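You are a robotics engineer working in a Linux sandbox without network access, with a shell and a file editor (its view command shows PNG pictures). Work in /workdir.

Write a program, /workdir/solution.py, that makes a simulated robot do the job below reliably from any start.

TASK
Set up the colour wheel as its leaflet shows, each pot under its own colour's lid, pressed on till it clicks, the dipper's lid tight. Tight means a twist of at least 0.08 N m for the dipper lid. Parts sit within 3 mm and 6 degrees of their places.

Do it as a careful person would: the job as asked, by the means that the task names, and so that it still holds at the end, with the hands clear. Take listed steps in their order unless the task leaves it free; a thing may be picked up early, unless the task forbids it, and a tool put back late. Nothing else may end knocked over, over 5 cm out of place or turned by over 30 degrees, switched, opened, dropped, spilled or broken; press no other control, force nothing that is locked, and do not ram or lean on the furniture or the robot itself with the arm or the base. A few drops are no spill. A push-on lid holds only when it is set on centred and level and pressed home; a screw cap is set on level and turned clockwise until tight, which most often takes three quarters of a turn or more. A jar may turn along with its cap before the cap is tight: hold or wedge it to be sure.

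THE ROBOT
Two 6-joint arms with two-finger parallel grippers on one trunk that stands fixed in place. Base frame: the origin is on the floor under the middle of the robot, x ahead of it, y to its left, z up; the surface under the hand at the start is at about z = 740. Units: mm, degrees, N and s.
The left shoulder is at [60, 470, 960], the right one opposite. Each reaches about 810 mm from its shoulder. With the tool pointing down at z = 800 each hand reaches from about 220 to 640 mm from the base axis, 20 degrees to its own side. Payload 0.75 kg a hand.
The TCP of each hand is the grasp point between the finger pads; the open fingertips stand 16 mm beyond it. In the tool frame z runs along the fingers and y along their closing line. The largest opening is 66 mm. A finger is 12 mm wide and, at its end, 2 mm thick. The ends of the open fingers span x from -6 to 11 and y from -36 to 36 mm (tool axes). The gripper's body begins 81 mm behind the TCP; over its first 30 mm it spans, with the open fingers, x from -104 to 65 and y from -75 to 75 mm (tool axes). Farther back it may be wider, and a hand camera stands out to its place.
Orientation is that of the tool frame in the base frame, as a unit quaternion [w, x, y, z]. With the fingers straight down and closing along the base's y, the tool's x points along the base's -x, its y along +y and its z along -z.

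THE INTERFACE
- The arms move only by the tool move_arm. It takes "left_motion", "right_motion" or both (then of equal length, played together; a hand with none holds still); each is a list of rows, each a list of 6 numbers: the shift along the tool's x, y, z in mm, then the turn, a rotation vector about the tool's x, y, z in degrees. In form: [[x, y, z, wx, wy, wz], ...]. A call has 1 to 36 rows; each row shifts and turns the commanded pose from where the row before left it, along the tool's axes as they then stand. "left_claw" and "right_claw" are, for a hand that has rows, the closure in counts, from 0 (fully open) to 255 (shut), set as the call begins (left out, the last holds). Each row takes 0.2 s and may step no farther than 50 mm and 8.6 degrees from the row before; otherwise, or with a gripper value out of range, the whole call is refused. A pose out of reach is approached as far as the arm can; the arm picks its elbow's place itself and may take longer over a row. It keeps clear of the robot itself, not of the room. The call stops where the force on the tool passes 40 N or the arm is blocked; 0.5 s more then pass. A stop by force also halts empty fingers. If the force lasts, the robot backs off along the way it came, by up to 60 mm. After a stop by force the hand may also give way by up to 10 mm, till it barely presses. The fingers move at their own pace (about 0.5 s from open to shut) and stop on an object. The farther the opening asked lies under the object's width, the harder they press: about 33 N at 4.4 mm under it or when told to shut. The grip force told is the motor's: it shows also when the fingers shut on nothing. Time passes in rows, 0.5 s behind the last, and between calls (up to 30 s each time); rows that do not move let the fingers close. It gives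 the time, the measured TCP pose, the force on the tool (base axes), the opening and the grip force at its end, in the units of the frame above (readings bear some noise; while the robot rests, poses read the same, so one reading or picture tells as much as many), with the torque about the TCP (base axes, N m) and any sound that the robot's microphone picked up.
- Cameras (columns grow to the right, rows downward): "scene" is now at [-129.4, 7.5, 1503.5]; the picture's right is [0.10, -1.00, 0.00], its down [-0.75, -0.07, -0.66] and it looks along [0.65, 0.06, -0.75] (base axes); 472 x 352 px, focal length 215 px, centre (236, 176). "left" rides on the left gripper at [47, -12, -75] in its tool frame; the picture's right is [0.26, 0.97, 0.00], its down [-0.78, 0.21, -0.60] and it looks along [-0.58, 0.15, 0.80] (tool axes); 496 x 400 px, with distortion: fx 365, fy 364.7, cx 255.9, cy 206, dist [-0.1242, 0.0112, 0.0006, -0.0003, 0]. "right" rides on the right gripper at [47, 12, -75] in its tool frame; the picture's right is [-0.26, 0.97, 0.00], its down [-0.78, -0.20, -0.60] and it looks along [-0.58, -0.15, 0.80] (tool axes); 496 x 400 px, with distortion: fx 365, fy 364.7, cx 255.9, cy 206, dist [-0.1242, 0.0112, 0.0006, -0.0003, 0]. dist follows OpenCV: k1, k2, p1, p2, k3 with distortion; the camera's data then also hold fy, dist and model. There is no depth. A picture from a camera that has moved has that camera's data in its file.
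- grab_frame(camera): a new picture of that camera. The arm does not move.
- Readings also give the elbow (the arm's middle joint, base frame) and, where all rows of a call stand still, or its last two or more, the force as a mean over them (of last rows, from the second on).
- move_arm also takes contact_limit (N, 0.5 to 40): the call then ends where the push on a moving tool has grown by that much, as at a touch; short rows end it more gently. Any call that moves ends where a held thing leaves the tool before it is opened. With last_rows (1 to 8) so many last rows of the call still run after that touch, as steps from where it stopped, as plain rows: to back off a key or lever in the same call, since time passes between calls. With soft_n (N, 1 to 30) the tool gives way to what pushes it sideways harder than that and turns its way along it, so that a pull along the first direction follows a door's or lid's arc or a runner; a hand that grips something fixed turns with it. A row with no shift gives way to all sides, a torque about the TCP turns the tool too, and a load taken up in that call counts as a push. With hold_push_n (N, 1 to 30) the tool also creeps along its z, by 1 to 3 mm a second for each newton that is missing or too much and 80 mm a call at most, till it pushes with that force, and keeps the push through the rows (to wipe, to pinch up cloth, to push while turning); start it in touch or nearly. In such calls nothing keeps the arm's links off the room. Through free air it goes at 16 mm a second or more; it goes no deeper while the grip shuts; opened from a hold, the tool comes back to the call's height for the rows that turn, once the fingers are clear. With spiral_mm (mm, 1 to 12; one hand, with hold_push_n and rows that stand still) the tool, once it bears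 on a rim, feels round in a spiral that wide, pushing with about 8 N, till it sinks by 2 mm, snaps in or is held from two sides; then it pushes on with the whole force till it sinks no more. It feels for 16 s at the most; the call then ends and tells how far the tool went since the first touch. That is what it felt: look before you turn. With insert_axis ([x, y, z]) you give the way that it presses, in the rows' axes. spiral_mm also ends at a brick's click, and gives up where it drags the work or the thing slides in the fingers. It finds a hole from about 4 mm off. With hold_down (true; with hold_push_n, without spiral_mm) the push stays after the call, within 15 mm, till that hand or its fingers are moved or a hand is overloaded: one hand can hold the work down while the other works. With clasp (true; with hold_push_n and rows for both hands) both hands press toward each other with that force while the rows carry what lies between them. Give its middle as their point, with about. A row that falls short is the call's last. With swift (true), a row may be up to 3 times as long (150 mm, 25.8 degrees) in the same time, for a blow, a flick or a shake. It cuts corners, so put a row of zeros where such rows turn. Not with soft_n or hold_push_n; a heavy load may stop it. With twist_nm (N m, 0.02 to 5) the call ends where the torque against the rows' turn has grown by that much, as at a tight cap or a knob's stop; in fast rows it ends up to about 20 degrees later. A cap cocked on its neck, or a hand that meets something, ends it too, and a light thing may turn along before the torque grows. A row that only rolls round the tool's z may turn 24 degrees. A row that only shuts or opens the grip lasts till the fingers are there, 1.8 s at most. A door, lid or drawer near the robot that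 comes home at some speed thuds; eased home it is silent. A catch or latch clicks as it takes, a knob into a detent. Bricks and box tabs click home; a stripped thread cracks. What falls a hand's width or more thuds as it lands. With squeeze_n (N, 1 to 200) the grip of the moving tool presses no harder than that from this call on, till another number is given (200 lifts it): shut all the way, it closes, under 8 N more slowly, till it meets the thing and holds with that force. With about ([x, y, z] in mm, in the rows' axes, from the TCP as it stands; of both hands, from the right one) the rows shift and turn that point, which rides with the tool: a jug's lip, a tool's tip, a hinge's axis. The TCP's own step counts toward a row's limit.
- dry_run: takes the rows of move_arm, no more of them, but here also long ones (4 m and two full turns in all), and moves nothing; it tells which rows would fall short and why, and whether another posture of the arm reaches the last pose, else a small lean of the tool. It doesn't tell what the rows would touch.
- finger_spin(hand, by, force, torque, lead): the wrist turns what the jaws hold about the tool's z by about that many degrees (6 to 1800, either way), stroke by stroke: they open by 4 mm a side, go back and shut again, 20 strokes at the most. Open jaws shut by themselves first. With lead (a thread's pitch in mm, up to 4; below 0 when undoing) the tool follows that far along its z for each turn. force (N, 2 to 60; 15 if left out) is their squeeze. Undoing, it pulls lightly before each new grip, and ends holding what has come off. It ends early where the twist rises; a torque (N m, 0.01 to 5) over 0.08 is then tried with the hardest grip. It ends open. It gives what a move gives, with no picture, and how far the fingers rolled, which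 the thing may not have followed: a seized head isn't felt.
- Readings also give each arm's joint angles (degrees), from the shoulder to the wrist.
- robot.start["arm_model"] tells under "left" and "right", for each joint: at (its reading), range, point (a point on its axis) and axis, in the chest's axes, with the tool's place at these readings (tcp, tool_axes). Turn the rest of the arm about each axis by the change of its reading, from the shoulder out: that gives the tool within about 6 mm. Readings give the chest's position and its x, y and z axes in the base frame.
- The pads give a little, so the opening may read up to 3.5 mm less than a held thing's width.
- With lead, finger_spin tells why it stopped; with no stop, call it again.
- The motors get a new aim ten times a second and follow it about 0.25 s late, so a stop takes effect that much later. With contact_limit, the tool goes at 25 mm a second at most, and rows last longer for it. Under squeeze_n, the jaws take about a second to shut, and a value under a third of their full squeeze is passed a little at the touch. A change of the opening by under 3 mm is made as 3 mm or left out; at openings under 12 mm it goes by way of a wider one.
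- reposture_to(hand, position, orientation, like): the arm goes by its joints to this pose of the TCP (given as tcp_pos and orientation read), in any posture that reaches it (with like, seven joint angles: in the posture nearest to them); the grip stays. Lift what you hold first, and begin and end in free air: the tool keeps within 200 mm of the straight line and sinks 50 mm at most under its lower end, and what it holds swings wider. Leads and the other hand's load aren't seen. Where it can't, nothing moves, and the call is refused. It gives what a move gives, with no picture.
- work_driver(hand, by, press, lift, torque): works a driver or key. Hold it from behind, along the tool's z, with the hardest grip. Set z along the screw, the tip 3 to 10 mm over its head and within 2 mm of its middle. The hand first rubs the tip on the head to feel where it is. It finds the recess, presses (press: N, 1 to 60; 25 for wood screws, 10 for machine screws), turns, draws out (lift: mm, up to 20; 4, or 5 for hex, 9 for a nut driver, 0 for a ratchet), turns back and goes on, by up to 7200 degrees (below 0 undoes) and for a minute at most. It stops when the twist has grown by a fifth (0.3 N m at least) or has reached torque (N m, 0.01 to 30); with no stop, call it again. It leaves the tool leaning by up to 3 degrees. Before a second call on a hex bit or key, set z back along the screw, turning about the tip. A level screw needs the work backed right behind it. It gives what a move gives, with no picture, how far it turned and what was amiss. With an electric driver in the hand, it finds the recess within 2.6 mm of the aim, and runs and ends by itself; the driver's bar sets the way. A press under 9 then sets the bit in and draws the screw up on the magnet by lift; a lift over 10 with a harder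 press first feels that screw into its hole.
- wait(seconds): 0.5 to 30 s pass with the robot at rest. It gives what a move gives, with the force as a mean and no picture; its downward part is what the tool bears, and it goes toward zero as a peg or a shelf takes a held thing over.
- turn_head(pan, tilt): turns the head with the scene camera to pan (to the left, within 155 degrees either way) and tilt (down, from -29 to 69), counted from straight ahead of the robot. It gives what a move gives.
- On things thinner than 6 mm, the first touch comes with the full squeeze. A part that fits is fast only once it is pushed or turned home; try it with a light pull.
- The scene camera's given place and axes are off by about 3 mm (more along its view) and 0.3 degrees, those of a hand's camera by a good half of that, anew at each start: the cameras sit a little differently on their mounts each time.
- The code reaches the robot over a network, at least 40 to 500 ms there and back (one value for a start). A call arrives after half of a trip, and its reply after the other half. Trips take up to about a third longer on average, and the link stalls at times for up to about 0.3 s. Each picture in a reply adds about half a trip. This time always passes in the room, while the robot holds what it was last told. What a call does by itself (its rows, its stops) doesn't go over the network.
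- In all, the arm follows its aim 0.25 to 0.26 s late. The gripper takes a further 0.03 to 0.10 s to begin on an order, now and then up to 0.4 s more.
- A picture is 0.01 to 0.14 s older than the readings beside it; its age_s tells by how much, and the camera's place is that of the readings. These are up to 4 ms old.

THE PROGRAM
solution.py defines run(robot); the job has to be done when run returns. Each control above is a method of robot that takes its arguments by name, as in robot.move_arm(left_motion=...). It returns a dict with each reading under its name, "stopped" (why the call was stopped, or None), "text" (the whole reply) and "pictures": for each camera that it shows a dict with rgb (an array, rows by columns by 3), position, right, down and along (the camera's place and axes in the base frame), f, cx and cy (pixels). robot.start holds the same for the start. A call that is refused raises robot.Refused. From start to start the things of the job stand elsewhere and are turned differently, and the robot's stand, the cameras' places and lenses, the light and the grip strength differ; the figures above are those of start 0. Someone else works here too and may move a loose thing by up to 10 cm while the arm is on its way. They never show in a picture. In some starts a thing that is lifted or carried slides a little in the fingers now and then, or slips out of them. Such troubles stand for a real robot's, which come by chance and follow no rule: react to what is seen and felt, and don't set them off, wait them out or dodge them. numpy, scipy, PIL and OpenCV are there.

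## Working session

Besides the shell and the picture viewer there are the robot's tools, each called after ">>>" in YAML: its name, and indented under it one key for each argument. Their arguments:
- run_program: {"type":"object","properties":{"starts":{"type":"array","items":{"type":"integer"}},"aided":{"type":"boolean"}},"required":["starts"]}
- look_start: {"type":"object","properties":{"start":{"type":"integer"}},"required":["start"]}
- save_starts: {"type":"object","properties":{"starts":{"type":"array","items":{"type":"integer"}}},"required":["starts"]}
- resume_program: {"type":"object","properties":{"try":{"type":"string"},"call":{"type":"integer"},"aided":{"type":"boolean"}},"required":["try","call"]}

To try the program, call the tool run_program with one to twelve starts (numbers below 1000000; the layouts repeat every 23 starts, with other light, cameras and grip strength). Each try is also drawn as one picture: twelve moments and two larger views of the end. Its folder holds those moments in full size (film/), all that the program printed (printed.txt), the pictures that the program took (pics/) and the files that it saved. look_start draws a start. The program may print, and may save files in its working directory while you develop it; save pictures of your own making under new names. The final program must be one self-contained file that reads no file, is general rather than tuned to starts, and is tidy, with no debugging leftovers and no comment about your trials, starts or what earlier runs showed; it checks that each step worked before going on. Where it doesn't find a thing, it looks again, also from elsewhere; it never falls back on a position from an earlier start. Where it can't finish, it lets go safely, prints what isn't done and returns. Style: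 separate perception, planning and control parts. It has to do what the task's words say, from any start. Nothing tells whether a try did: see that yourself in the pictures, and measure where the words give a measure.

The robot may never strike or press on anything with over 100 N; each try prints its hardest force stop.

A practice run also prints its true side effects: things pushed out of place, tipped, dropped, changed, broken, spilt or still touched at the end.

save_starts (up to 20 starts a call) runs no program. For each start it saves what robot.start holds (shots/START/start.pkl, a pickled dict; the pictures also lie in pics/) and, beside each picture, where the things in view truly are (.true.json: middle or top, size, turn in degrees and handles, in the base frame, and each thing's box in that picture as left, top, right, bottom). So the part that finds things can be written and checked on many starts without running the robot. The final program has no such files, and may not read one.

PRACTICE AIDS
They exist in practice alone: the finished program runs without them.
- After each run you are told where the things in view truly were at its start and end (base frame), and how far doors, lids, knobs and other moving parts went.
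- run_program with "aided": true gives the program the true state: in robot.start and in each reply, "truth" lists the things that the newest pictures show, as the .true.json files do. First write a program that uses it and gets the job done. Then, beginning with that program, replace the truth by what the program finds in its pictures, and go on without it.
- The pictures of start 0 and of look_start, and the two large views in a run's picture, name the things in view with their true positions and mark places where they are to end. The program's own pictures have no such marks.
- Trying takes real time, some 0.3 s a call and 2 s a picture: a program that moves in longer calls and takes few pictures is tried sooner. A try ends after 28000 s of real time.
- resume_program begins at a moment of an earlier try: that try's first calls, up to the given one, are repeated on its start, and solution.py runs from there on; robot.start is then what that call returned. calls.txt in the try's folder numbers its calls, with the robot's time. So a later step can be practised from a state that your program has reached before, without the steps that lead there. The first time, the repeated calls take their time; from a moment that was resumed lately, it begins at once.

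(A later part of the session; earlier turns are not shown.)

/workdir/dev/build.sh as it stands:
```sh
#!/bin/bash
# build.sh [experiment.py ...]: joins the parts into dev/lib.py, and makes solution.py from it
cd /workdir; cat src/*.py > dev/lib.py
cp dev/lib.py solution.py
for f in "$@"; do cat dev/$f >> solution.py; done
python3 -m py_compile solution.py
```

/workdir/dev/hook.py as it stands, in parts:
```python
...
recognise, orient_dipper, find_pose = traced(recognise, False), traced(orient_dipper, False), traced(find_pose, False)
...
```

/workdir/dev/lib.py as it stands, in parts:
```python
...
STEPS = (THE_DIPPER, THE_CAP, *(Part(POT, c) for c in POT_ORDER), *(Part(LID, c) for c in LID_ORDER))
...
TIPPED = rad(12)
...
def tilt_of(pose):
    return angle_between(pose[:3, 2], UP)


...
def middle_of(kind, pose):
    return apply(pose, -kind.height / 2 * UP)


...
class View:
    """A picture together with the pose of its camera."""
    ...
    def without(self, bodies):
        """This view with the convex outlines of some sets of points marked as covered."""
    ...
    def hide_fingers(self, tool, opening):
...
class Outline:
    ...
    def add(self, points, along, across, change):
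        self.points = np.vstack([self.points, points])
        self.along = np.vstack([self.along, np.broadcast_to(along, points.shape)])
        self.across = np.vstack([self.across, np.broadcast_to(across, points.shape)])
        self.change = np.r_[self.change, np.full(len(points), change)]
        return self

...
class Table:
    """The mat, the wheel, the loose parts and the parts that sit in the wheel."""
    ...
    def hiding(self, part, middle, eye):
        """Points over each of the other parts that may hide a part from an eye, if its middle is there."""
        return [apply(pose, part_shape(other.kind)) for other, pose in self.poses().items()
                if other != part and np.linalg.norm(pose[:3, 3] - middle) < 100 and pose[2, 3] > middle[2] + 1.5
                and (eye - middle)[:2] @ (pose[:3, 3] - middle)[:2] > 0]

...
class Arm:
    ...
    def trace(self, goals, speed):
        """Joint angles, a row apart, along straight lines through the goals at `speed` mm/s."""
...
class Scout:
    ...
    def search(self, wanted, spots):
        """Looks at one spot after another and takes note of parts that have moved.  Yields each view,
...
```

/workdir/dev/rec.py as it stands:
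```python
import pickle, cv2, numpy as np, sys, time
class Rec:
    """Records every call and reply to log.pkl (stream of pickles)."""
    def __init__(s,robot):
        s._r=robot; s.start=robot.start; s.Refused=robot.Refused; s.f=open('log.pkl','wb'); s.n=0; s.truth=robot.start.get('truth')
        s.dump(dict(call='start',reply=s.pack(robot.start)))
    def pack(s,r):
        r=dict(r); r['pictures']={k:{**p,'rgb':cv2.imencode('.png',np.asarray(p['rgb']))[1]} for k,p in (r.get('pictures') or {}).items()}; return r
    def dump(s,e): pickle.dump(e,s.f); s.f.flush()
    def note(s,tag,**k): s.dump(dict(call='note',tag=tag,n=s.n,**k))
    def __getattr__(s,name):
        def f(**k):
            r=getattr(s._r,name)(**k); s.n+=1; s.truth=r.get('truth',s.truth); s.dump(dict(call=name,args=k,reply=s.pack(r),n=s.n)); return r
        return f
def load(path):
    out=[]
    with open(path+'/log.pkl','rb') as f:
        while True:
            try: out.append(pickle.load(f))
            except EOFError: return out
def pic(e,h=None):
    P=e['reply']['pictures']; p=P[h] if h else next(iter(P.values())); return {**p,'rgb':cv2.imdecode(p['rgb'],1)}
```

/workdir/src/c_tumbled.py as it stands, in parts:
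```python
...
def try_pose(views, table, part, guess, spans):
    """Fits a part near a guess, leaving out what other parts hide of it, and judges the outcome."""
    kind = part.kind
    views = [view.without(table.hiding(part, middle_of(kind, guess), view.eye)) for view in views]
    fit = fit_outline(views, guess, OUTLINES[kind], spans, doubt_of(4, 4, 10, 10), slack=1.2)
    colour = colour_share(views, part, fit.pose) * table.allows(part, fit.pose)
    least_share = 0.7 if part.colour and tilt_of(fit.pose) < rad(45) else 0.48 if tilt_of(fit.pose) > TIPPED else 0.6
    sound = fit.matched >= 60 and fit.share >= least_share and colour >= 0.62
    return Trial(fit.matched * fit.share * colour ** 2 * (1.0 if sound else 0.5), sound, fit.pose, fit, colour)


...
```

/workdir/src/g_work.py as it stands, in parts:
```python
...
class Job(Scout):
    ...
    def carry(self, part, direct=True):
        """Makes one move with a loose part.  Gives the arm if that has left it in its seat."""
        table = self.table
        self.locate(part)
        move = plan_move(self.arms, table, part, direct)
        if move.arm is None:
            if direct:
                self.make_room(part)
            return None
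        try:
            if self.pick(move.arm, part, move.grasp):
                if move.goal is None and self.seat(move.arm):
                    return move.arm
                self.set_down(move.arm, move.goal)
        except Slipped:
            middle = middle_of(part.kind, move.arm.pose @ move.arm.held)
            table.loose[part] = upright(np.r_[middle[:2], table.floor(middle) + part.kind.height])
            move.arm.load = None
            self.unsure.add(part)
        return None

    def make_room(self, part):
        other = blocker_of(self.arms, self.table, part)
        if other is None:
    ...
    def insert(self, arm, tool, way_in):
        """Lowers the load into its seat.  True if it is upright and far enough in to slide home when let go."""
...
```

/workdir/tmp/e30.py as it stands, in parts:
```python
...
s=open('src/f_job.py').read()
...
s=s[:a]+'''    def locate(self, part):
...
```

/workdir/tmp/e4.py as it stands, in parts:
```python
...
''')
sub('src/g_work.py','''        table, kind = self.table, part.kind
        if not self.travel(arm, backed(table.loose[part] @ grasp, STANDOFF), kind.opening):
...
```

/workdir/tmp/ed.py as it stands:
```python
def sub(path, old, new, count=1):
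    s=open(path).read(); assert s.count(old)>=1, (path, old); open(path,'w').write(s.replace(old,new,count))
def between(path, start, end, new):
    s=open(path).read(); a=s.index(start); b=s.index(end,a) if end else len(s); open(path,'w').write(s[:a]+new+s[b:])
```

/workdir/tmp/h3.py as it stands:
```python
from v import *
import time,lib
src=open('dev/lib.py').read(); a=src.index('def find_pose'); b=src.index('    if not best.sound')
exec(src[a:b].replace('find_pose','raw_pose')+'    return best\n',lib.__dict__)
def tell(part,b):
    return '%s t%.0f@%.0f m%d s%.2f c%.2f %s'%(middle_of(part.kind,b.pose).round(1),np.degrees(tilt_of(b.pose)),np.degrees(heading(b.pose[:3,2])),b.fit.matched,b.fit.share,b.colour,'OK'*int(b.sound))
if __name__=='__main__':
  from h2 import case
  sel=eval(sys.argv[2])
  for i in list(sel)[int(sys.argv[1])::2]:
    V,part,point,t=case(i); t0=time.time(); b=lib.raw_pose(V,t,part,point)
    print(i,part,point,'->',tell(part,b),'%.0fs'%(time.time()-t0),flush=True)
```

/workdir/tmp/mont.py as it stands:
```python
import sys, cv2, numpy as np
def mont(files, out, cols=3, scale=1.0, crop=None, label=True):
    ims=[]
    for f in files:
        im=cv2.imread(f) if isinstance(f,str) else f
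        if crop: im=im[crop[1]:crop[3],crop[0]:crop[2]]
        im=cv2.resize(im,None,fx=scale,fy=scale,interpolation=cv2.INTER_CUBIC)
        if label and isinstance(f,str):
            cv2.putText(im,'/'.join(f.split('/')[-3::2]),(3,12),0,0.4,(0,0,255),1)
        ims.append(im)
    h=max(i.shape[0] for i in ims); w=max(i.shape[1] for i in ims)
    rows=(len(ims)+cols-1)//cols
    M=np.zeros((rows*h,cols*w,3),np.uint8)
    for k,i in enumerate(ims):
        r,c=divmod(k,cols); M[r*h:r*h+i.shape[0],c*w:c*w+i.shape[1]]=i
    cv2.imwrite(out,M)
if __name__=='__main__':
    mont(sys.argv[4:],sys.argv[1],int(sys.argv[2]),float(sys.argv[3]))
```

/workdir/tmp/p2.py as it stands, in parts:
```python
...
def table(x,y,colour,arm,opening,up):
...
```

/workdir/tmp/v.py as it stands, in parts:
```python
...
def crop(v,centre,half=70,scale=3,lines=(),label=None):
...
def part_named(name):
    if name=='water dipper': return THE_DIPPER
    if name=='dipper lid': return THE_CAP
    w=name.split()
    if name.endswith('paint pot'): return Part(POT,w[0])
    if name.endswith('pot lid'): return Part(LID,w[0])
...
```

```bash
cd /workdir && sort -n tmp/b0.txt tmp/b1.txt > tmp/b.txt; echo "negatives found:"; grep " neg " tmp/b.txt | grep OK; echo "positives missed or far off:"; grep -v " neg " tmp/b.txt | grep -v OK;  grep -v " neg " tmp/b.txt | grep OK | awk '{for(i=1;i<=NF;i++){if($i~/^e[0-9]/)e=substr($i,2); if($i~/^T[0-9]/)T=substr($i,2); if($i~/^t[0-9]+@/){split(substr($i,2),a,"@");t=a[1]}} d=T-t; if(d<0)d=-d; if(e+0>9||d>9)print}'; echo; grep -v " neg " tmp/b.txt | grep -c OK
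```

```text
negatives found:
8 23 226 dipper lid neg was1 e-1 [ 615.6 -174.2  757.6] t1@91 m154 s0.86 c0.99 OK
16 23 508 yellow pot neg was0 e6 [553.2  85.4 782. ] t142@-66 m76 s0.50 c0.96 OK
26 23 808 teal lid neg was1 e-1 [371.1 -72.6 753.4] t41@173 m273 s0.92 c0.99 OK
50 24 1357 blue lid neg was0 e99 [392.6  -6.5 763.2] t117@179 m102 s0.50 c0.74 OK
134 25 206 dipper lid neg was1 e-1 [494.6 -10.3 774.9] t176@-7 m146 s0.81 c0.99 OK
135 25 231 dipper lid neg was0 e-1 [ 445.  -182.1  775.8] t92@117 m131 s0.62 c0.97 OK
155 25 1576 teal lid neg was1 e-1 [437.5 -83.  756.8] t1@-93 m144 s1.00 c0.99 OK
156 25 1696 orange lid neg was1 e3 [ 499.2 -153.1  756.9] t1@-98 m144 s1.00 c0.99 OK
168 26 710 yellow pot neg was0 e2 [338.3  27.5 755.1] t92@111 m175 s0.97 c0.97 OK
173 26 931 green lid neg was1 e-1 [436.6  71.4 757.4] t1@150 m144 s1.00 c0.99 OK
186 26 1396 yellow lid neg was1 e2 [ 481.3 -257.4  756.9] t1@-141 m144 s1.00 c0.99 OK
189 28 145 dipper lid neg was1 e-1 [ 573.9 -243.9  756.5] t178@44 m143 s0.79 c0.99 OK
212 34 169 dipper neg was1 e9 [517.9 -35.7 789. ] t23@125 m269 s0.79 c1.00 OK
214 34 187 dipper neg was1 e6 [516.  -37.9 790.3] t33@108 m90 s0.54 c1.00 OK
219 34 245 dipper neg was1 e10 [518.9 -35.  786.2] t16@136 m190 s0.60 c1.00 OK
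222 34 289 dipper neg was0 e141 [646.1  -2.  787.1] t21@24 m87 s0.48 c1.00 OK
239 50 210 dipper lid neg was1 e-1 [510.6 -38.5 809.1] t179@40 m147 s0.82 c0.99 OK
249 50 514 orange pot neg was0 e357 [510.6  31.6 775.5] t157@-160 m115 s0.50 c0.80 OK
261 50 686 orange pot neg was0 e346 [461.5  11.7 776.6] t160@166 m110 s0.48 c0.69 OK
269 50 1024 green lid neg was1 e-1 [ 517.6 -178.9  757.2] t2@-147 m144 s1.00 c0.99 OK
298 52 281 dipper lid neg was1 e-1 [ 578.2 -127.3  775.1] t1@-154 m147 s0.82 c0.99 OK
299 52 302 dipper lid neg was1 e-1 [ 553.8 -306.5  776.6] t90@120 m176 s0.84 c0.97 OK
313 52 925 teal lid neg was1 e-1 [353.9 -57.9 744.5] t174@26 m301 s0.93 c0.99 OK
314 52 938 teal lid neg was1 e-1 [353.6 -58.3 744.7] t176@28 m302 s0.93 c0.99 OK
315 52 964 teal lid neg was1 e-1 [499.8 183.2 768.4] t90@-119 m242 s0.96 c0.98 OK
338 54 279 dipper lid neg was1 e-1 [508.6 -93.  809.4] t2@117 m158 s0.88 c0.99 OK
344 54 569 orange pot neg was1 e13 [352.9  16.2 760.5] t165@-122 m133 s0.65 c0.80 OK
348 54 778 teal pot neg was1 e3 [446.7  89.8 768.9] t1@64 m144 s1.00 c0.99 OK
353 54 988 teal lid neg was1 e-1 [367.1 -77.5 745. ] t1@-167 m142 s0.99 c0.99 OK
364 54 1143 blue lid neg was1 e6 [742.  139.5 757.6] t90@-101 m246 s0.83 c0.99 OK
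389 55 184 dipper lid neg was1 e-1 [ 542.6 -146.   773.8] t47@-70 m119 s0.59 c0.99 OK
390 55 361 orange pot neg was1 e3 [543.2 104.8 768.6] t2@-2 m144 s1.00 c0.99 OK
415 59 359 orange pot neg was1 e12 [443.4  64.9 777.8] t159@-110 m97 s0.51 c0.89 OK
425 59 743 teal lid neg was1 e-1 [496.1  34.1 783.9] t51@160 m278 s0.87 c0.99 OK
426 59 785 blue lid neg was1 e62 [399.9 -50.6 764.8] t119@180 m114 s0.56 c0.64 OK
442 66 922 green lid neg was1 e80 [ 396.3 -123.8  764. ] t63@-2 m102 s0.50 c0.95 OK
positives missed or far off:
129 25 111 dipper T0 was0 e24 [532.8 362.8 774.6] t3@-139 m58 s0.21 c1.00 
383 55 98 dipper T0 was0 e5 [540.3 300.8 780.4] t22@-150 m100 s0.23 c1.00 
14 23 398 red pot T90 was1 e1 [371.1  71.1 755.2] t78@-45 m126 s0.70 c0.95 OK
35 24 296 pink pot T90 was0 e4 [374.   88.5 753.4] t179@-180 m136 s0.57 c0.85 OK
208 34 139 dipper T23 was0 e10 [519.9 -37.3 789.7] t27@127 m194 s0.61 c1.00 OK
393 55 530 green pot T180 was1 e2 [501.5 122.2 769.6] t170@168 m140 s0.78 c0.99 OK
414 59 304 red pot T90 was1 e10 [570.3 251.  767. ] t91@-120 m182 s0.80 c0.99 OK
422 59 556 teal pot T90 was1 e10 [489.5 101.4 766.7] t91@176 m252 s0.91 c0.99 OK
423 59 619 blue pot T90 was1 e10 [571.4 293.1 768.1] t91@-120 m166 s0.73 c0.99 OK
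424 59 634 blue pot T90 was1 e10 [572.7 280.4 767.7] t92@-122 m203 s0.89 c0.99 OK
431 66 293 pink pot T48 was1 e5 [ 465.8 -189.8  776.8] t59@29 m106 s0.59 c0.99 OK

154
```

```bash
cd /workdir && grep -v " neg " tmp/b.txt | grep OK | awk '{for(i=1;i<=NF;i++) if($i~/^s[01]\./) s=substr($i,2); if (s+0<0.72) print s,$0}' | sort -n; echo; grep " neg " tmp/b.txt | grep -v OK | awk '{for(i=1;i<=NF;i++) {if($i~/^s[01]\./) s=substr($i,2); if($i~/^c[01]\./) c=substr($i,2); if($i~/^m[0-9]/) m=substr($i,2)}; if (s+0>0.43 && c+0>0.55 && m+0>50) print s,$0}' | sort -n
```

```text
0.55 138 25 364 pink pot T82 was0 e2 [461.6 108.6 780.5] t74@10 m99 s0.55 c0.95 OK
0.55 33 24 280 pink pot T90 was0 e2 [374.   92.4 754.1] t88@96 m125 s0.55 c0.74 OK
0.56 34 24 288 pink pot T90 was0 e2 [373.9  92.4 754.4] t88@95 m189 s0.56 c0.65 OK
0.57 35 24 296 pink pot T90 was0 e4 [374.   88.5 753.4] t179@-180 m136 s0.57 c0.85 OK
0.59 220 34 277 dipper T23 was0 e8 [518.1 -36.6 789.2] t19@127 m239 s0.59 c1.00 OK
0.59 431 66 293 pink pot T48 was1 e5 [ 465.8 -189.8  776.8] t59@29 m106 s0.59 c0.99 OK
0.61 208 34 139 dipper T23 was0 e10 [519.9 -37.3 789.7] t27@127 m194 s0.61 c1.00 OK
0.62 331 54 114 dipper T91 was1 e2 [433.5  23.2 775.4] t89@-4 m187 s0.62 c1.00 OK
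0.64 430 66 285 pink pot T48 was1 e4 [ 467.7 -188.8  778.3] t49@31 m183 s0.64 c0.87 OK
0.67 187 28 117 dipper T0 was1 e7 [516.6   7.1 780.9] t2@74 m182 s0.67 c1.00 OK
0.67 411 59 108 dipper T0 was1 e8 [356.3 -15.3 763.2] t0@-51 m214 s0.67 c1.00 OK
0.68 11 23 362 pink pot T90 was1 e3 [425.1 142.7 764.5] t92@-135 m155 s0.68 c0.76 OK
0.68 332 54 135 dipper T47 was1 e8 [377.   30.9 768.5] t43@152 m115 s0.68 c1.00 OK
0.69 384 55 106 dipper T0 was1 e2 [599.6 304.7 775.7] t1@164 m187 s0.69 c1.00 OK
0.70 14 23 398 red pot T90 was1 e1 [371.1  71.1 755.2] t78@-45 m126 s0.70 c0.95 OK
0.70 153 25 1452 blue pot T90 was1 e4 [416.2 174.4 767.8] t83@-39 m126 s0.70 c0.99 OK
0.71 265 50 766 orange pot T90 was1 e1 [291.6 312.3 755. ] t82@15 m127 s0.71 c0.99 OK

0.44 248 50 508 orange pot neg was1 e346 [462.   12.3 776.3] t153@155 m110 s0.44 c0.79 
0.45 215 34 195 dipper neg was0 e68 [505.   26.7 797. ] t15@-12 m121 s0.45 c1.00 
0.46 256 50 600 orange pot neg was0 e345 [461.6  12.4 777.2] t158@-169 m105 s0.46 c0.81 
0.46 378 54 1321 pink lid neg was1 e82 [ 454.5 -142.1  791. ] t28@-140 m88 s0.46 c0.74 
0.47 157 26 103 dipper neg was0 e152 [593.2  46.5 803.8] t27@-3 m127 s0.47 c1.00 
0.48 361 54 1114 blue lid neg was1 e347 [453.2 -45.6 795.8] t16@-171 m69 s0.48 c0.64 
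0.55 41 24 476 red pot neg was0 e800 [370.  103.2 754.4] t89@81 m125 s0.55 c0.57 
```

```bash
cd /workdir && python3 - <<'E'
import sys; sys.path.insert(0,'tmp')
from ed import *
sub('src/c_tumbled.py','else 0.48 if','else 0.53 if')
sub('src/g_work.py','''        self.unsure.add(part)
        if (pose := recognise(arm.view(), part, table.loose[part])) is None:
            return False
        table.loose[part], tool = pose, pose @ grasp
''','''        view, examined = arm.view(), part in self.unsure and tilt_of(table.loose[part]) > TIPPED
        self.unsure.add(part)
        view = view.without(table.hiding(part, middle_of(kind, table.loose[part]), view.eye))
        if (pose := recognise(view, part, table.loose[part])) is not None:
            table.loose[part], tool = pose, pose @ grasp
        elif not examined:
            return False
''')
E
dev/build.sh hook.py x_drop2.py
```

```text
(no output)
```

>>> run_program:
  starts: [0,1,2,3,5,10]
  aided: true

```text
start 0: the program ran to its end; ended at 2031 s after 1238 calls; force stops 0; side effects: none; picture: runs/043_start0/film.png
truly, at the start (base frame, mm): colour wheel disc middle [510.0, 60.0, 760.0], turned -90.0 degrees; yellow paint pot middle [450.0, 260.0, 769.0], turned -123.0 degrees; orange paint pot middle [628.0, 281.0, 769.0], turned -147.0 degrees; red paint pot middle [454.0, 404.0, 769.0], turned -104.0 degrees; pink paint pot middle [653.0, 107.0, 769.0], turned -71.0 degrees; purple paint pot middle [399.0, 198.0, 769.0], turned -167.0 degrees; blue paint pot middle [400.0, 396.0, 769.0], turned 170.0 degrees; teal paint pot middle [438.0, 317.0, 769.0], turned 11.0 degrees; green paint pot middle [344.0, 302.0, 757.0], turned 43.0 degrees; water dipper middle [639.0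, 360.0, 777.0], turned 64.0 degrees; yellow pot lid middle [326.0, -266.0, 745.0], turned -18.0 degrees; orange pot lid middle [443.0, -296.0, 757.0], turned 68.0 degrees; red pot lid middle [645.0, -132.0, 757.0], turned -36.0 degrees; pink pot lid middle [388.0, -81.0, 753.0], turned 71.0 degrees; purple pot lid middle [542.0, -81.0, 757.0], turned 103.0 degrees; blue pot lid middle [433.0, -156.0, 757.0], turned -90.0 degrees
truly, at the end (base frame, mm): colour wheel disc middle [510.0, 60.0, 760.0], turned -90.0 degrees; yellow paint pot middle [578.0, 59.0, 774.0], turned -101.0 degrees; orange paint pot middle [558.0, 11.0, 774.0], turned -170.0 degrees; blue paint pot middle [462.0, 108.0, 774.0], turned 150.0 degrees; water dipper middle [510.0, 60.0, 782.0], turned 30.0 degrees; yellow pot lid middle [578.0, 59.0, 790.0], turned 34.0 degrees; red pot lid middle [510.0, -8.0, 790.0], turned 27.0 degrees; pink pot lid middle [462.0, 12.0, 790.0], turned 176.0 degrees; purple pot lid middle [442.0, 60.0, 790.0], turned 118.0 degrees; blue pot lid middle [529.0, 98.0, 774.0], turned 122.0 degrees; teal pot lid middle [510.0, 128.0, 790.0], turned 5.0 degrees; green pot lid middle [559.0, 108.0, 791.0], turned 173.0 degrees; dipper lid middle [510.0, 60.0, 805.0], turned -15.0 degrees
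stuck green lid too long
stuck blue lid no hand can take the blue lid to its place
stuck orange lid no hand can take the orange lid to its place
calls 1238 cpu 304

start 1: the program ran to its end; ended at 2171 s after 1271 calls; force stops 0; side effects: none; picture: runs/043_start1/film.png
truly, at the start (base frame, mm): colour wheel disc middle [510.0, 10.0, 760.0], turned -90.0 degrees; yellow paint pot middle [380.0, 12.0, 757.0], turned -96.0 degrees; orange paint pot middle [651.0, 188.0, 769.0], turned -71.0 degrees; red paint pot middle [448.0, 196.0, 769.0], turned 104.0 degrees; pink paint pot middle [569.0, 226.0, 769.0], turned -90.0 degrees; purple paint pot middle [354.0, 272.0, 757.0], turned 89.0 degrees; blue paint pot middle [440.0, 277.0, 769.0], turned -152.0 degrees; teal paint pot middle [506.0, 218.0, 769.0], turned 82.0 degrees; green paint pot middle [444.0, 347.0, 769.0], turned 143.0 degrees; water dipper middle [623.0, 329.0, 777.0], turned 30.0 degrees; yellow pot lid middle [504.0, -269.0, 757.0], turned 128.0 degrees; orange pot lid middle [374.0, -303.0, 745.0], turned 36.0 degrees; red pot lid middle [654.0, -165.0, 757.0], turned 63.0 degrees; pink pot lid middle [472.0, -154.0, 757.0], turned 1.0 degrees; purple pot lid middle [560.0, -129.0, 757.0], turned 7.0 degrees; blue pot lid middle [433.0, -206.0, 757.0], turned -90.0 degrees
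truly, at the end (base frame, mm): colour wheel disc middle [511.0, 9.0, 760.0], turned -90.0 degrees; yellow paint pot middle [579.0, 9.0, 774.0], turned -35.0 degrees; orange paint pot middle [559.0, -39.0, 774.0], turned -151.0 degrees; teal paint pot middle [511.0, 78.0, 774.0], turned 71.0 degrees; water dipper middle [511.0, 9.0, 782.0], turned 30.0 degrees; yellow pot lid middle [579.0, 9.0, 790.0], turned -64.0 degrees; orange pot lid middle [515.0, -34.0, 786.0], turned 139.0 degrees; red pot lid middle [510.0, -59.0, 790.0], turned 52.0 degrees; pink pot lid middle [463.0, -38.0, 790.0], turned 152.0 degrees; purple pot lid middle [443.0, 10.0, 790.0], turned 20.0 degrees; blue pot lid middle [463.0, 57.0, 790.0], turned 28.0 degrees; teal pot lid middle [549.0, 20.0, 775.0], turned 148.0 degrees; green pot lid middle [559.0, 57.0, 790.0], turned 131.0 degrees; dipper lid middle [511.0, 9.0, 805.0], turned 36.0 degrees
stuck teal lid no hand can take the teal lid to its place
stuck orange lid no hand can take the orange lid to its place
calls 1271 cpu 298

start 2: the program ran to its end; ended at 2269 s after 1280 calls; force stops 0; side effects: none; picture: runs/043_start2/film.png
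truly, at the start (base frame, mm): colour wheel disc middle [510.0, 60.0, 760.0], turned -90.0 degrees; yellow paint pot middle [501.0, 276.0, 769.0], turned -90.0 degrees; orange paint pot middle [587.0, 211.0, 769.0], turned 103.0 degrees; red paint pot middle [446.0, 207.0, 769.0], turned -98.0 degrees; pink paint pot middle [657.0, 160.0, 769.0], turned -76.0 degrees; purple paint pot middle [348.0, 334.0, 757.0], turned -104.0 degrees; blue paint pot middle [342.0, 278.0, 757.0], turned 42.0 degrees; teal paint pot middle [378.0, 219.0, 757.0], turned -46.0 degrees; green paint pot middle [427.0, 317.0, 769.0], turned 145.0 degrees; water dipper middle [533.0, 412.0, 777.0], turned 28.0 degrees; yellow pot lid middle [495.0, -223.0, 757.0], turned -155.0 degrees; orange pot lid middle [401.0, -283.0, 757.0], turned -45.0 degrees; red pot lid middle [569.0, -156.0, 757.0], turned -90.0 degrees; pink pot lid middle [322.0, -42.0, 745.0], turned 99.0 degrees; purple pot lid middle [647.0, -109.0, 757.0], turned 147.0 degrees; blue pot lid middle [364.0, -132.0, 745.0], turned -36.0 degrees
truly, at the end (base frame, mm): colour wheel disc middle [511.0, 59.0, 760.0], turned -90.0 degrees; yellow paint pot middle [579.0, 59.0, 774.0], turned -59.0 degrees; orange paint pot middle [560.0, 12.0, 774.0], turned 79.0 degrees; red paint pot middle [511.0, -8.0, 774.0], turned -87.0 degrees; blue paint pot middle [463.0, 107.0, 774.0], turned 43.0 degrees; teal paint pot middle [511.0, 127.0, 774.0], turned -56.0 degrees; green paint pot middle [559.0, 108.0, 774.0], turned 154.0 degrees; water dipper middle [511.0, 59.0, 782.0], turned -32.0 degrees; yellow pot lid middle [590.0, 21.0, 779.0], turned 123.0 degrees; orange pot lid middle [560.0, 12.0, 790.0], turned -24.0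 degrees; red pot lid middle [511.0, -8.0, 790.0], turned -95.0 degrees; pink pot lid middle [463.0, 11.0, 790.0], turned 172.0 degrees; purple pot lid middle [444.0, 59.0, 790.0], turned 174.0 degrees; blue pot lid middle [463.0, 107.0, 790.0], turned 26.0 degrees; teal pot lid middle [614.0, 15.0, 766.0], turned 90.0 degrees; green pot lid middle [559.0, 108.0, 790.0], turned -115.0 degrees
stuck teal lid no hand can take the teal lid to its place
stuck yellow lid no hand can take the yellow lid to its place
calls 1280 cpu 280

start 3: the program ran to its end; ended at 2726 s after 1498 calls; force stops 0; side effects: none; picture: runs/043_start3/film.png
truly, at the start (base frame, mm): colour wheel disc middle [510.0, -40.0, 760.0], turned -90.0 degrees; yellow paint pot middle [415.0, 315.0, 769.0], turned 128.0 degrees; orange paint pot middle [551.0, 138.0, 769.0], turned 114.0 degrees; red paint pot middle [370.0, 237.0, 757.0], turned -160.0 degrees; pink paint pot middle [629.0, 108.0, 769.0], turned 173.0 degrees; purple paint pot middle [351.0, 164.0, 757.0], turned 152.0 degrees; blue paint pot middle [484.0, 247.0, 769.0], turned 85.0 degrees; teal paint pot middle [473.0, 114.0, 769.0], turned 145.0 degrees; green paint pot middle [407.0, 93.0, 769.0], turned -66.0 degrees; water dipper middle [636.0, 190.0, 777.0], turned 73.0 degrees; yellow pot lid middle [399.0, -341.0, 757.0], turned 136.0 degrees; orange pot lid middle [509.0, -367.0, 757.0], turned 70.0 degrees; red pot lid middle [659.0, -186.0, 757.0], turned 177.0 degrees; pink pot lid middle [433.0, -190.0, 757.0], turned -90.0 degrees; purple pot lid middle [665.0, -135.0, 757.0], turned 23.0 degrees; blue pot lid middle [296.0, -191.0, 745.0], turned 151.0 degrees
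truly, at the end (base frame, mm): colour wheel disc middle [511.0, -40.0, 760.0], turned -90.0 degrees; pink paint pot middle [463.0, -88.0, 774.0], turned 158.0 degrees; purple paint pot middle [443.0, -40.0, 774.0], turned -177.0 degrees; blue paint pot middle [463.0, 8.0, 774.0], turned 66.0 degrees; teal paint pot middle [511.0, 28.0, 774.0], turned 136.0 degrees; green paint pot middle [559.0, 8.0, 774.0], turned -36.0 degrees; water dipper middle [511.0, -40.0, 782.0], turned 30.0 degrees; orange pot lid middle [559.0, -87.0, 790.0], turned -155.0 degrees; red pot lid middle [511.0, -108.0, 790.0], turned -119.0 degrees; pink pot lid middle [494.0, -68.0, 786.0], turned 3.0 degrees; blue pot lid middle [463.0, 8.0, 790.0], turned -16.0 degrees; teal pot lid middle [511.0, 28.0, 790.0], turned 118.0 degrees; green pot lid middle [559.0, 8.0, 790.0], turned 17.0 degrees; dipper lid middle [511.0, -40.0, 805.0], turned -151.0 degrees
stuck purple lid too long
stuck pink lid no hand can take the pink lid to its place
stuck yellow lid no hand can take the yellow lid to its place
calls 1498 cpu 364

start 5: the program ran to its end; ended at 1727 s after 1106 calls; force stops 0; side effects: none; picture: runs/043_start5/film.png
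truly, at the start (base frame, mm): colour wheel disc middle [510.0, 10.0, 760.0], turned -90.0 degrees; yellow paint pot middle [347.0, 256.0, 757.0], turned 26.0 degrees; orange paint pot middle [617.0, 220.0, 769.0], turned -144.0 degrees; red paint pot middle [353.0, 315.0, 757.0], turned -146.0 degrees; pink paint pot middle [664.0, 131.0, 769.0], turned -143.0 degrees; purple paint pot middle [443.0, 271.0, 769.0], turned -157.0 degrees; blue paint pot middle [419.0, 344.0, 769.0], turned 31.0 degrees; teal paint pot middle [447.0, 159.0, 769.0], turned -163.0 degrees; green paint pot middle [482.0, 372.0, 769.0], turned -104.0 degrees; water dipper middle [521.0, 306.0, 777.0], turned -79.0 degrees; yellow pot lid middle [429.0, -306.0, 757.0], turned -165.0 degrees; orange pot lid middle [497.0, -340.0, 757.0], turned 32.0 degrees; red pot lid middle [581.0, -147.0, 757.0], turned -178.0 degrees; pink pot lid middle [446.0, -183.0, 757.0], turned 31.0 degrees; purple pot lid middle [647.0, -191.0, 757.0], turned -172.0 degrees; blue pot lid middle [339.0, -177.0, 745.0], turned -149.0 degrees
truly, at the end (base frame, mm): colour wheel disc middle [511.0, 9.0, 760.0], turned -90.0 degrees; yellow paint pot middle [579.0, 9.0, 774.0], turned -85.0 degrees; orange paint pot middle [558.0, -39.0, 774.0], turned 166.0 degrees; pink paint pot middle [463.0, -39.0, 774.0], turned -151.0 degrees; water dipper middle [511.0, 9.0, 782.0], turned -89.0 degrees; yellow pot lid middle [579.0, 9.0, 790.0], turned 153.0 degrees; orange pot lid middle [558.0, -39.0, 790.0], turned 94.0 degrees; red pot lid middle [511.0, -59.0, 790.0], turned -154.0 degrees; purple pot lid middle [443.0, 9.0, 790.0], turned -151.0 degrees; blue pot lid middle [463.0, 57.0, 790.0], turned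 104.0 degrees; teal pot lid middle [511.0, 77.0, 790.0], turned 164.0 degrees; green pot lid middle [559.0, 57.0, 790.0], turned -50.0 degrees; dipper lid middle [511.0, 9.0, 805.0], turned 122.0 degrees
stuck pink lid no hand can take the pink lid to its place
calls 1106 cpu 175

start 10: the program ran to its end; ended at 2286 s after 1249 calls; force stops 0; side effects: wheel lid purple on the floor; picture: runs/043_start10/film.png
truly, at the start (base frame, mm): colour wheel disc middle [510.0, -90.0, 760.0], turned -90.0 degrees; yellow paint pot middle [487.0, 179.0, 769.0], turned -108.0 degrees; orange paint pot middle [565.0, 104.0, 769.0], turned -30.0 degrees; red paint pot middle [492.0, 282.0, 769.0], turned 132.0 degrees; pink paint pot middle [623.0, 69.0, 769.0], turned 74.0 degrees; purple paint pot middle [420.0, 96.0, 769.0], turned -167.0 degrees; blue paint pot middle [367.0, 213.0, 757.0], turned 99.0 degrees; teal paint pot middle [352.0, -202.0, 757.0], turned -14.0 degrees; green paint pot middle [428.0, 271.0, 769.0], turned -38.0 degrees; water dipper middle [633.0, 136.0, 777.0], turned 100.0 degrees; yellow pot lid middle [423.0, -462.0, 757.0], turned -152.0 degrees; orange pot lid middle [289.0, -320.0, 745.0], turned -141.0 degrees; red pot lid middle [667.0, -201.0, 757.0], turned -30.0 degrees; pink pot lid middle [351.0, -305.0, 745.0], turned 5.0 degrees; purple pot lid middle [623.0, -314.0, 757.0], turned -159.0 degrees; blue pot lid middle [449.0, -288.0, 757.0], turned -19.0 degrees
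truly, at the end (base frame, mm): colour wheel disc middle [511.0, -90.0, 760.0], turned -90.0 degrees; purple paint pot middle [443.0, -90.0, 774.0], turned 153.0 degrees; blue paint pot middle [463.0, -42.0, 774.0], turned 39.0 degrees; water dipper middle [511.0, -90.0, 782.0], turned 31.0 degrees; yellow pot lid middle [579.0, -90.0, 790.0], turned 148.0 degrees; orange pot lid middle [559.0, -138.0, 790.0], turned -151.0 degrees; red pot lid middle [511.0, -158.0, 790.0], turned -46.0 degrees; pink pot lid middle [463.0, -138.0, 790.0], turned 10.0 degrees; blue pot lid middle [463.0, -42.0, 790.0], turned 169.0 degrees; teal pot lid middle [511.0, -22.0, 790.0], turned -125.0 degrees; green pot lid middle [559.0, -42.0, 790.0], turned 144.0 degrees; dipper lid middle [511.0, -90.0, 805.0], turned -140.0 degrees
stuck purple lid too long
calls 1249 cpu 221
```

```bash
cd /workdir && cat > tmp/k1.py <<'E'
import re,sys
for run in sys.argv[1:]:
    on=False
    for l in open('runs/%s/trace.txt'%run):
        n=l[:5].strip(); s=l[5:].strip()
        if s.startswith('note DROP'): on=True; print('\n',run,n,s[5:].split('(')[0],end=' '); 
        elif not on: continue
        elif s.startswith('< find_pose'):
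            if '= None' in s: print('-',end='')
            else: print(' F'+s.split('= ')[1].split(' (')[0].replace('  ',' '),end=' ')
        elif s.startswith('plan'):
            m=re.search(r'Move\((\S+) (\S+) lean (\S+) goal (\S+)',s); print('P(%s,%s,%s%s)'%(m[1],m[2],m[3],'' if m[4].startswith('None') else ',via'),end=' ')
        elif re.match(r'< (pick|insert|inspect|press|seat)',s) and s.endswith('False'): print(s.split()[1].upper()+'-NO',end=' ')
        elif s.startswith('note STUCK'): print('STUCK',s[10:],end=''); on=False
        elif s.startswith('< install'): 
            print('END',n,end=' ')
        elif s.startswith('> install'): on=False
print()
E
python3 tmp/k1.py 043_start{0,1,2,3,5,10} | cut -c1-520
```

```text
 043_start0 444 DROP green lid [554.  104.5 839.9] ------------------------STUCK  too long
 043_start0 695 DROP teal lid [477.6 187.3 812.7] -- F[478. 182.5 762.3]<1.1@-18 P(0.0,L,8) END 743 
 043_start0 782 DROP blue lid [469.7 101.7 846.3]  -- F[526.4 97.8 779.7]<0.7@16 P(inf,None,None) P(inf,None,None) P(inf,None,None) P(inf,None,None) STUCK  no hand can take the blue lid to its place ([529.0, 98.0, 774.0], 2, 122.0)
 043_start0 816 DROP purple lid [438.6  58.5 834.8]   F[439.5 59.9 795.4]<0.4@-139 P(0.0,L,8) END 848 
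 043_start0 860 DROP pink lid [436.6 -12.4 821.9]   F[423.4 -19.4 770.2]<41.3@-135 P(2.5,R,16) END 896 
 043_start0 908 DROP red lid [512.2 -33.3 826.9]  -- F[518.1 -60.7 751.6]<177.3@23 P(13.7,R,-135,via)  F[ 486.8 -172.2 751. ]<176.4@25 P(13.9,R,-135,via)  F[ 498.7 -178.5 768. ]<90.2@119 P(13.3,R,55,via) P(0.7,R,22) END 1020 
 043_start0 1032 DROP orange lid [548.4   2.1 845.1]  --------- F[726.1 206.8 768.1]<141.7@178 P(12.5,L,-90,via) PICK-NO  F[746.9 228.5 750.5]<137.4@178 P(inf,None,None) P(inf,None,None) P(inf,None,None) P(inf,None,None) STUCK  no hand can take the orange lid to its place ([160.0, -357.0, 756.0], 90, -168.0)
 043_start0 1155 DROP yellow lid [599.3  93.  827.2]  -- F[601.  91.8 779.8]<0.7@-13 P(1.8,L,27) INSERT-NO END 1234 
 043_start1 493 DROP green lid [571.9 100.  822.3] --- F[597.1 127.7 752.4]<177.8@-102 P(14.4,L,-128,via)  F[442.6 128.2 767.2]<90.9@-149 P(12.4,L,40,via) P(0.5,L,22) END 599 
 043_start1 640 DROP teal lid [512.7  73.  843.3] ----- F[397.3 -14.3 765.1]<61.7@-0 P(12.1,R,55,via) PICK-NO --- F[547.  19.7 780. ]<1.6@26 P(inf,None,None) P(inf,None,None) P(inf,None,None) P(inf,None,None) STUCK  no hand can take the teal lid to its place
 043_start1 740 DROP blue lid [440.2  62.7 839.1]   F[437.  65.2 787.4]<52.3@160 P(2.2,L,22) END 777 
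 043_start1 789 DROP purple lid [435.8   5.8 835.8]   F[441.2  8.9 795.8]<0.8@154 P(0.0,R,16) END 826 
 043_start1 837 DROP pink lid [458.7 -40.5 822.9]   F[461. -38.8 784.9]<174.3@-8 P(13.2,R,-135,via)  F[351.  -5.9 739.5]<178.8@-27 P(14.8,R,-135,via) --P(12.5,R,55,via) P(1.1,R,8) END 950 
 043_start1 1095 DROP red lid [ 537.1 -127.1  823.5]  -- F[ 540.2 -127.  761.7]<3.7@24 P(0.0,R,16) END 1143 
 043_start1 1154 DROP orange lid [553.8 -42.8 840.1]  -- F[510.4 -39. 785.1]<91.2@-130 P(inf,None,None) P(inf,None,None) P(inf,None,None) STUCK  no hand can take the orange lid to its place ([515.0, -34.0, 786.0], 90, 139.0)
 043_start1 1186 DROP yellow lid [564.5 -15.2 826.8]   F[564.9 -20.8 782.3]<127.7@-107 P(29.6,R,-75,via)  F[332.5 93.3 756.6]<90.4@-120 P(22.0,L,-46,via) P(6.8,L,31) END 1267 
 043_start2 451 DROP green lid [558.3 103.2 848.2] ------------- F[566.4 72.5 783.1]<117.3@-58 P(24.5,L,140,via)  F[326.2 87.1 739.3]<176.6@-31 P(14.2,L,-135,via)  F[549. 301.5 768.6]<90.3@-120 P(13.3,L,55,via) P(0.5,L,16) END 673 
 043_start2 706 DROP teal lid [505.2 142.1 838.1] --- F[607.4 17.5 762.4]<132.8@158 P(inf,None,None) P(inf,None,None) P(inf,None,None) P(inf,None,None) STUCK  no hand can take the teal lid to its place
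 043_start2 748 DROP blue lid [444.  115.7 821.9]  -- F[406.3 143.7 751.7]<177.6@-12 P(13.1,R,-135,via)  F[ 438.6 -180.4 767.1]<90.0@121 P(11.2,R,45,via) P(0.0,L,0) END 843 
 043_start2 856 DROP purple lid [382.1  27.8 814.2]  ---- F[324.2 28.7 741.3]<175.9@-173 P(14.4,R,-135,via)  F[ 440.3 -179.4 766.9]<90.2@121 P(11.2,R,45,via) P(0.0,L,0) END 972 
 043_start2 989 DROP pink lid [452.2 -12.2 839.7]  -- F[434.7 -36.3 751.7]<177.0@29 P(14.7,R,-135,via)  F[ 437.6 -141.3 767.2]<90.0@119 P(12.8,R,-38,via) P(0.0,L,16) END 1094 
 043_start2 1109 DROP red lid [506.1 -79.9 819. ]  -- F[507.7 -79.7 761. ]<0.5@4 P(0.5,R,22) END 1161 
 043_start2 1174 DROP orange lid [549.4   0.2 833.6]  -- F[522.1 -66.4 761.8]<0.7@6 P(5.0,R,31) END 1223 
 043_start2 1256 DROP yellow lid [576.7  57.1 833.6]  -- F[589.4 20.6 774.8]<158.6@-11 P(inf,None,None) P(inf,None,None) STUCK  no hand can take the yellow lid to its place ([590.0, 21.0, 779.0], 158, 123.0)
 043_start3 536 DROP green lid [552.6  14.3 837.5] --- F[545.3 43.1 768.5]<178.4@-38 P(19.8,L,-128,via)  F[444. 117.4 768.1]<90.7@-150 P(14.3,L,40,via) P(2.7,L,27) END 635 
 043_start3 648 DROP teal lid [508.6  20.8 828.5] -- F[489.4 -7.9 769.9]<176.5@-174 P(20.5,L,140,via)  F[339.4 -3.2 755.2]<91.3@52 P(13.1,L,55,via)  F[442.8 78.1 751.1]<175.2@-27 P(13.8,L,-135,via)  F[496.2 200.9 768.9]<90.2@-121 P(12.9,L,55,via) P(0.3,L,22) END 788 
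 043_start3 803 DROP blue lid [425.6  24.2 820.2]  --- F[388.5 60.7 746.5]<151.1@-2 P(10.1,L,-128,via)  F[426.2 114.3 751.8]<176.5@-43 P(13.9,L,-135,via)  F[441.8 159.9 768.2]<90.2@-120 P(12.5,L,55,via) P(0.0,L,16) END 925 
 043_start3 942 DROP purple lid [437.7 -45.9 847.7]  ------------------------STUCK  too long
 043_start3 1202 DROP pink lid [472.8 -80.7 834.4]   F[493.4 -65.1 785.9]<89.8@94 P(inf,None,None) P(inf,None,None) P(inf,None,None) P(inf,None,None) STUCK  no hand can take the pink lid to its place ([493.0, -69.0, 786.0], 90, 3.0)
 043_start3 1218 DROP red lid [ 511.2 -120.2  833.4]  -- F[ 520.6 -178.9 751.4]<175.8@-1 P(14.0,R,-135,via)  F[ 496.5 -282.6 767.9]<90.3@121 P(12.6,R,55,via) P(0.0,R,8) END 1318 
 043_start3 1330 DROP orange lid [ 574.3 -121.9  829.4]  --- F[ 597.6 -150.3 751.9]<178.3@-10 P(14.5,R,-128,via)  F[ 550.4 -306.5 751.1]<176.0@15 P(14.4,R,-128,via)  F[ 564.1 -317.3 768.9]<90.2@119 P(12.2,R,45,via) P(0.4,R,22) END 1454 
 043_start3 1467 DROP yellow lid [575.5 -68.3 826.8]  --- F[615.1 -65.9 764.4]<129.7@158 P(inf,None,None) P(inf,None,None) P(inf,None,None) STUCK  no hand can take the yellow lid to its place ([618.0, -66.0, 767.0], 131, 10.0)
 043_start5 513 DROP green lid [562.8  57.7 844.2]  F[565.5 56.4 796.4]<0.3@18 P(1.1,L,22) END 546 
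 043_start5 580 DROP teal lid [520.   73.7 846.6]  -- F[536.  44. 787.4]<60.0@92 P(23.8,L,-60,via)  F[ 356.9 -107.9 755.8]<89.4@121 P(11.2,R,45,via) P(0.4,L,16) END 676 
 043_start5 689 DROP blue lid [460.9  53.4 838. ]  -- F[433.7 51.8 778.5]<0.4@98 P(0.0,L,8) PICK-NO  F[433.9 51.6 778.6]<0.0@-26 P(0.0,L,8) END 756 
 043_start5 772 DROP purple lid [449.8   6.  846.5]   F[450.3  8. 795.7]<0.3@103 P(0.0,R,16) END 811 
 043_start5 822 DROP pink lid [471.8 -38.8 821.4]  -- F[500.7 -27.4 768.7]<174.8@48 P(inf,None,None) P(inf,None,None) P(inf,None,None) P(inf,None,None) STUCK  no hand can take the pink lid to its place ([493.0, -25.0, 775.0], 178, -138.0)
 043_start5 855 DROP red lid [521.7 -62.8 830.6]  --- F[ 650.9 -163.8 761.2]<0.4@-136 P(1.8,R,27) END 913 
 043_start5 925 DROP orange lid [571.9 -63.6 836.3]   F[574.7 -66.5 787.1]<51.1@-65 P(3.3,R,27) END 959 
 043_start5 990 DROP yellow lid [579.9  18.7 824.1]  ---- F[596.6 104.4 751.6]<179.3@-77 P(14.7,L,-128,via)  F[338.5 137. 755.3]<89.8@-120 P(22.7,L,-38,via) P(8.5,L,35) END 1102 
 043_start10 586 DROP green lid [553.9 -47.5 827.5]  F[555.9 -45.8 796.6]<1.2@-129 P(1.1,R,22) END 618 
 043_start10 632 DROP teal lid [512.  -22.7 844.5]  F[513.1 -18.4 797.3]<23.5@58 P(2.4,L,27) END 667 
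 043_start10 682 DROP blue lid [446.7 -33.3 836.8]  -- F[416.4 -8. 752.4]<175.4@24 P(13.7,L,-135,via)  F[490. 189.8 768.4]<89.9@-122 P(11.3,L,45,via) P(0.0,R,8) END 777 
 043_start10 788 DROP purple lid [436.6 -91.2 841.3]  ---------------- F[ 385.5 -462.  758.7]<117.2@179 P(8.6,R,-105,via) PICK-NO ----STUCK  too long ([181.0, -1191.0, 17.0], 90, 80.0)
 043_start10 1053 DROP pink lid [ 417.8 -178.7  821.3]   F[ 415.8 -179.4 761.1]<6.4@-179 P(0.0,R,8) END 1089 
 043_start10 1105 DROP red lid [ 505.4 -162.3  846.2]   F[ 506.8 -161.1 796. ]<2.4@-150 P(0.0,R,8) END 1137 
 043_start10 1150 DROP orange lid [ 561.6 -144.1  839.2]  -- F[ 585.7 -176.6 771. ]<44.8@-46 P(12.3,R,27) END 1198 
 043_start10 1211 DROP yellow lid [ 612.5 -159.   823. ]   F[ 613.5 -163.2 763.1]<0.7@98 P(0.6,R,22) END 1245 
```

```bash
cd /workdir && cat > tmp/k2.py <<'E'
from v import *
import pickle,glob
out=[]
for r in sorted(sum([glob.glob('runs/%s*'%a) for a in sys.argv[2:]],[])):
    L=load(r); shots_=[]
    for p,e in zip(L,L[1:]):
        if e['call']=='note' and 'camera' in e and p['call']=='grab_frame': shots_.append(({'reply':{'pictures':p['reply']['pictures']}},e,p['reply'].get('truth') or []))
        if e['call']=='note' and e['tag']=='examine':
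            S=shots_[-e['count']:] if e['count'] else []; part=STEPS[e['part']]
            T=[t for _,_,tr in S for t in tr if part_named(t['name'])==part]
            c,tilt=(np.array(T[0]['centre'],float),T[0]['tilt']) if T else (None,-1)
            out.append(dict(run=r[5:],n=e['n'],k=e['part'],at=e['point'],c=c,tilt=tilt,near=c is not None and np.linalg.norm(c-e['point'])<30,found=False,shots=[s[:2] for s in S],state=e['state']))
    del L
pickle.dump(out,open(sys.argv[1],'wb')); print(len(out))
E
python3 tmp/k2.py tmp/kset.pkl 043_; cat > tmp/k3.py <<'E'
from h3 import *
import pickle,os
C=pickle.load(open(os.environ.get('SET','tmp/kset.pkl'),'rb'))
def prep(c):
    s=c['state']; t=Table(s['mat'],s['wheel']); t.loose={STEPS[k]:v for k,v in s['loose'].items()}; t.seated={STEPS[k]:v for k,v in s['seated'].items()}
    views=[]
    for p,e in c['shots']:
        v=View(pic(p),e['camera']); v.hide_fingers(e['tool'],e['opening']); views.append(v)
    return t,STEPS[c['k']],views
def pickcase(run,n): return [c for c in C if c['run'].endswith(run) and c['n']>=n][0]
if __name__=='__main__':
  rows=[]
  for run,n in (('start0',444),('start3',942),('start1',670),('start0',1100),('start10',950)):
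    cs=[c for c in C if c['run'].endswith(run) and c['n']>=n][:1]
    for c in cs:
        t,part,views=prep(c); b=lib.raw_pose(views,t,part,c['at']); print(run,c['n'],part,c['at'],c['c'],tell(part,b))
        rows.append(np.hstack([crop(v,c['at'],100,1.6,label='%s %d'%(run,c['n'])) for v in views[:3]]))
  cv2.imwrite('tmp/o.png',np.vstack(rows[:2]))
E
python3 tmp/k3.py; grep -A14 "DROP green lid" runs/043_start0/trace.txt | cut -c1-170;  grep -A54 "DROP purple lid" runs/043_start3/trace.txt | grep -E "find_pose|traces"| cut -c1-170
```

```text
267
start0 450 green lid [556.58 105.02 774.  ] None [555.9 108.5 791.5] t164@-144 m177 s0.52 c0.35 
start3 948 purple lid [441.37 -44.18 774.  ] [ 157. -131.  756.] [442.3 -43.5 785. ] t74@-166 m136 s0.39 c0.00 
start1 676 teal lid [519.9  238.69 768.5 ] None [534.2 255.9 771.5] t93@52 m23 s0.08 c0.99 
start0 1104 orange lid [710.88 210.93 768.5 ] [ 160. -357.  756.] [729.2 206.7 772. ] t142@178 m106 s0.53 c0.77 OK
start10 956 purple lid [550.95 131.78 768.5 ] [  181. -1191.    17.] [540.8 155.  764.3] t154@65 m14 s0.04 c0.99 
 444     note DROP green lid [554.  104.5 839.9]
 444     SLIP
 444   < carry = None
 444   > carry green lid
 450    < find_pose green lid [556.6 105.  774. ] = None
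 456    < find_pose green lid [553.8 108.8 791.7] = None
 458    < recognise green lid [556.6 105.  779. ]<0.0@0 = None
 458    traces 2
 466    < find_pose green lid [425.8 -33.8 768.5] = None
 470    < recognise green lid [556.6 105.  779. ]<0.0@0 = None
 470    traces 3
 476    < find_pose green lid [676.9 112.6 768.5] = None
 483    < find_pose green lid [641.6 212.1 768.5] = None
 485    < recognise green lid [556.6 105.  779. ]<0.0@0 = [565.3 103.7 779.1]<0.0@179
 485    traces 4
 948    < find_pose purple lid [441.4 -44.2 774. ] = None ([157.0, -131.0, 756.0], 90, 3.0)
 954    < find_pose purple lid [443.7 -41.3 790.5] = None ([157.0, -131.0, 756.0], 90, 3.0)
 956    traces 2 ([157.0, -131.0, 756.0], 90, 3.0)
 962    < find_pose purple lid [ 460.3 -234.   768.5] = None ([157.0, -131.0, 756.0], 90, 3.0)
 964    traces 2 ([157.0, -131.0, 756.0], 90, 3.0)
 968    < find_pose purple lid [671.8  -0.6 768.5] = None ([157.0, -131.0, 756.0], 90, 3.0)
 970    traces 1 ([157.0, -131.0, 756.0], 90, 3.0)
 972    traces 1 ([157.0, -131.0, 756.0], 90, 3.0)
 974    traces 1 ([157.0, -131.0, 756.0], 90, 3.0)
 976    traces 2 ([157.0, -131.0, 756.0], 90, 3.0)
 982    < find_pose purple lid [ 429.2 -229.1  768.5] = None ([157.0, -131.0, 756.0], 90, 3.0)
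 984    traces 1 ([157.0, -131.0, 756.0], 90, 3.0)
 986    traces 2 ([157.0, -131.0, 756.0], 90, 3.0)
 992    < find_pose purple lid [425.8 -84.1 785.5] = None ([157.0, -131.0, 756.0], 90, 3.0)
 996    traces 2
1002    < find_pose purple lid [467.  203.3 768.5] = None
1006    traces 1
1008    traces 3
1016    < find_pose purple lid [421.2  58.  768.5] = None
1024    < find_pose purple lid [ 537.6 -228.6  768.5] = None
1026    traces 1
1030    traces 1
1034    traces 2
1040    < find_pose purple lid [599.8 -82.2 785.5] = None
1044    traces 4
1052    < find_pose purple lid [ 475.4 -171.4  768.5] = None
1058    < find_pose purple lid [607.8 -31.6 785.5] = None
1066    < find_pose purple lid [407.6 217.2 768.5] = None
1070    traces 3
1078    < find_pose purple lid [436.  -89.1 785.5] = None
1082    traces 2
1090    < find_pose purple lid [ 614.3 -131.1  768.5] = None
1092    traces 1
```

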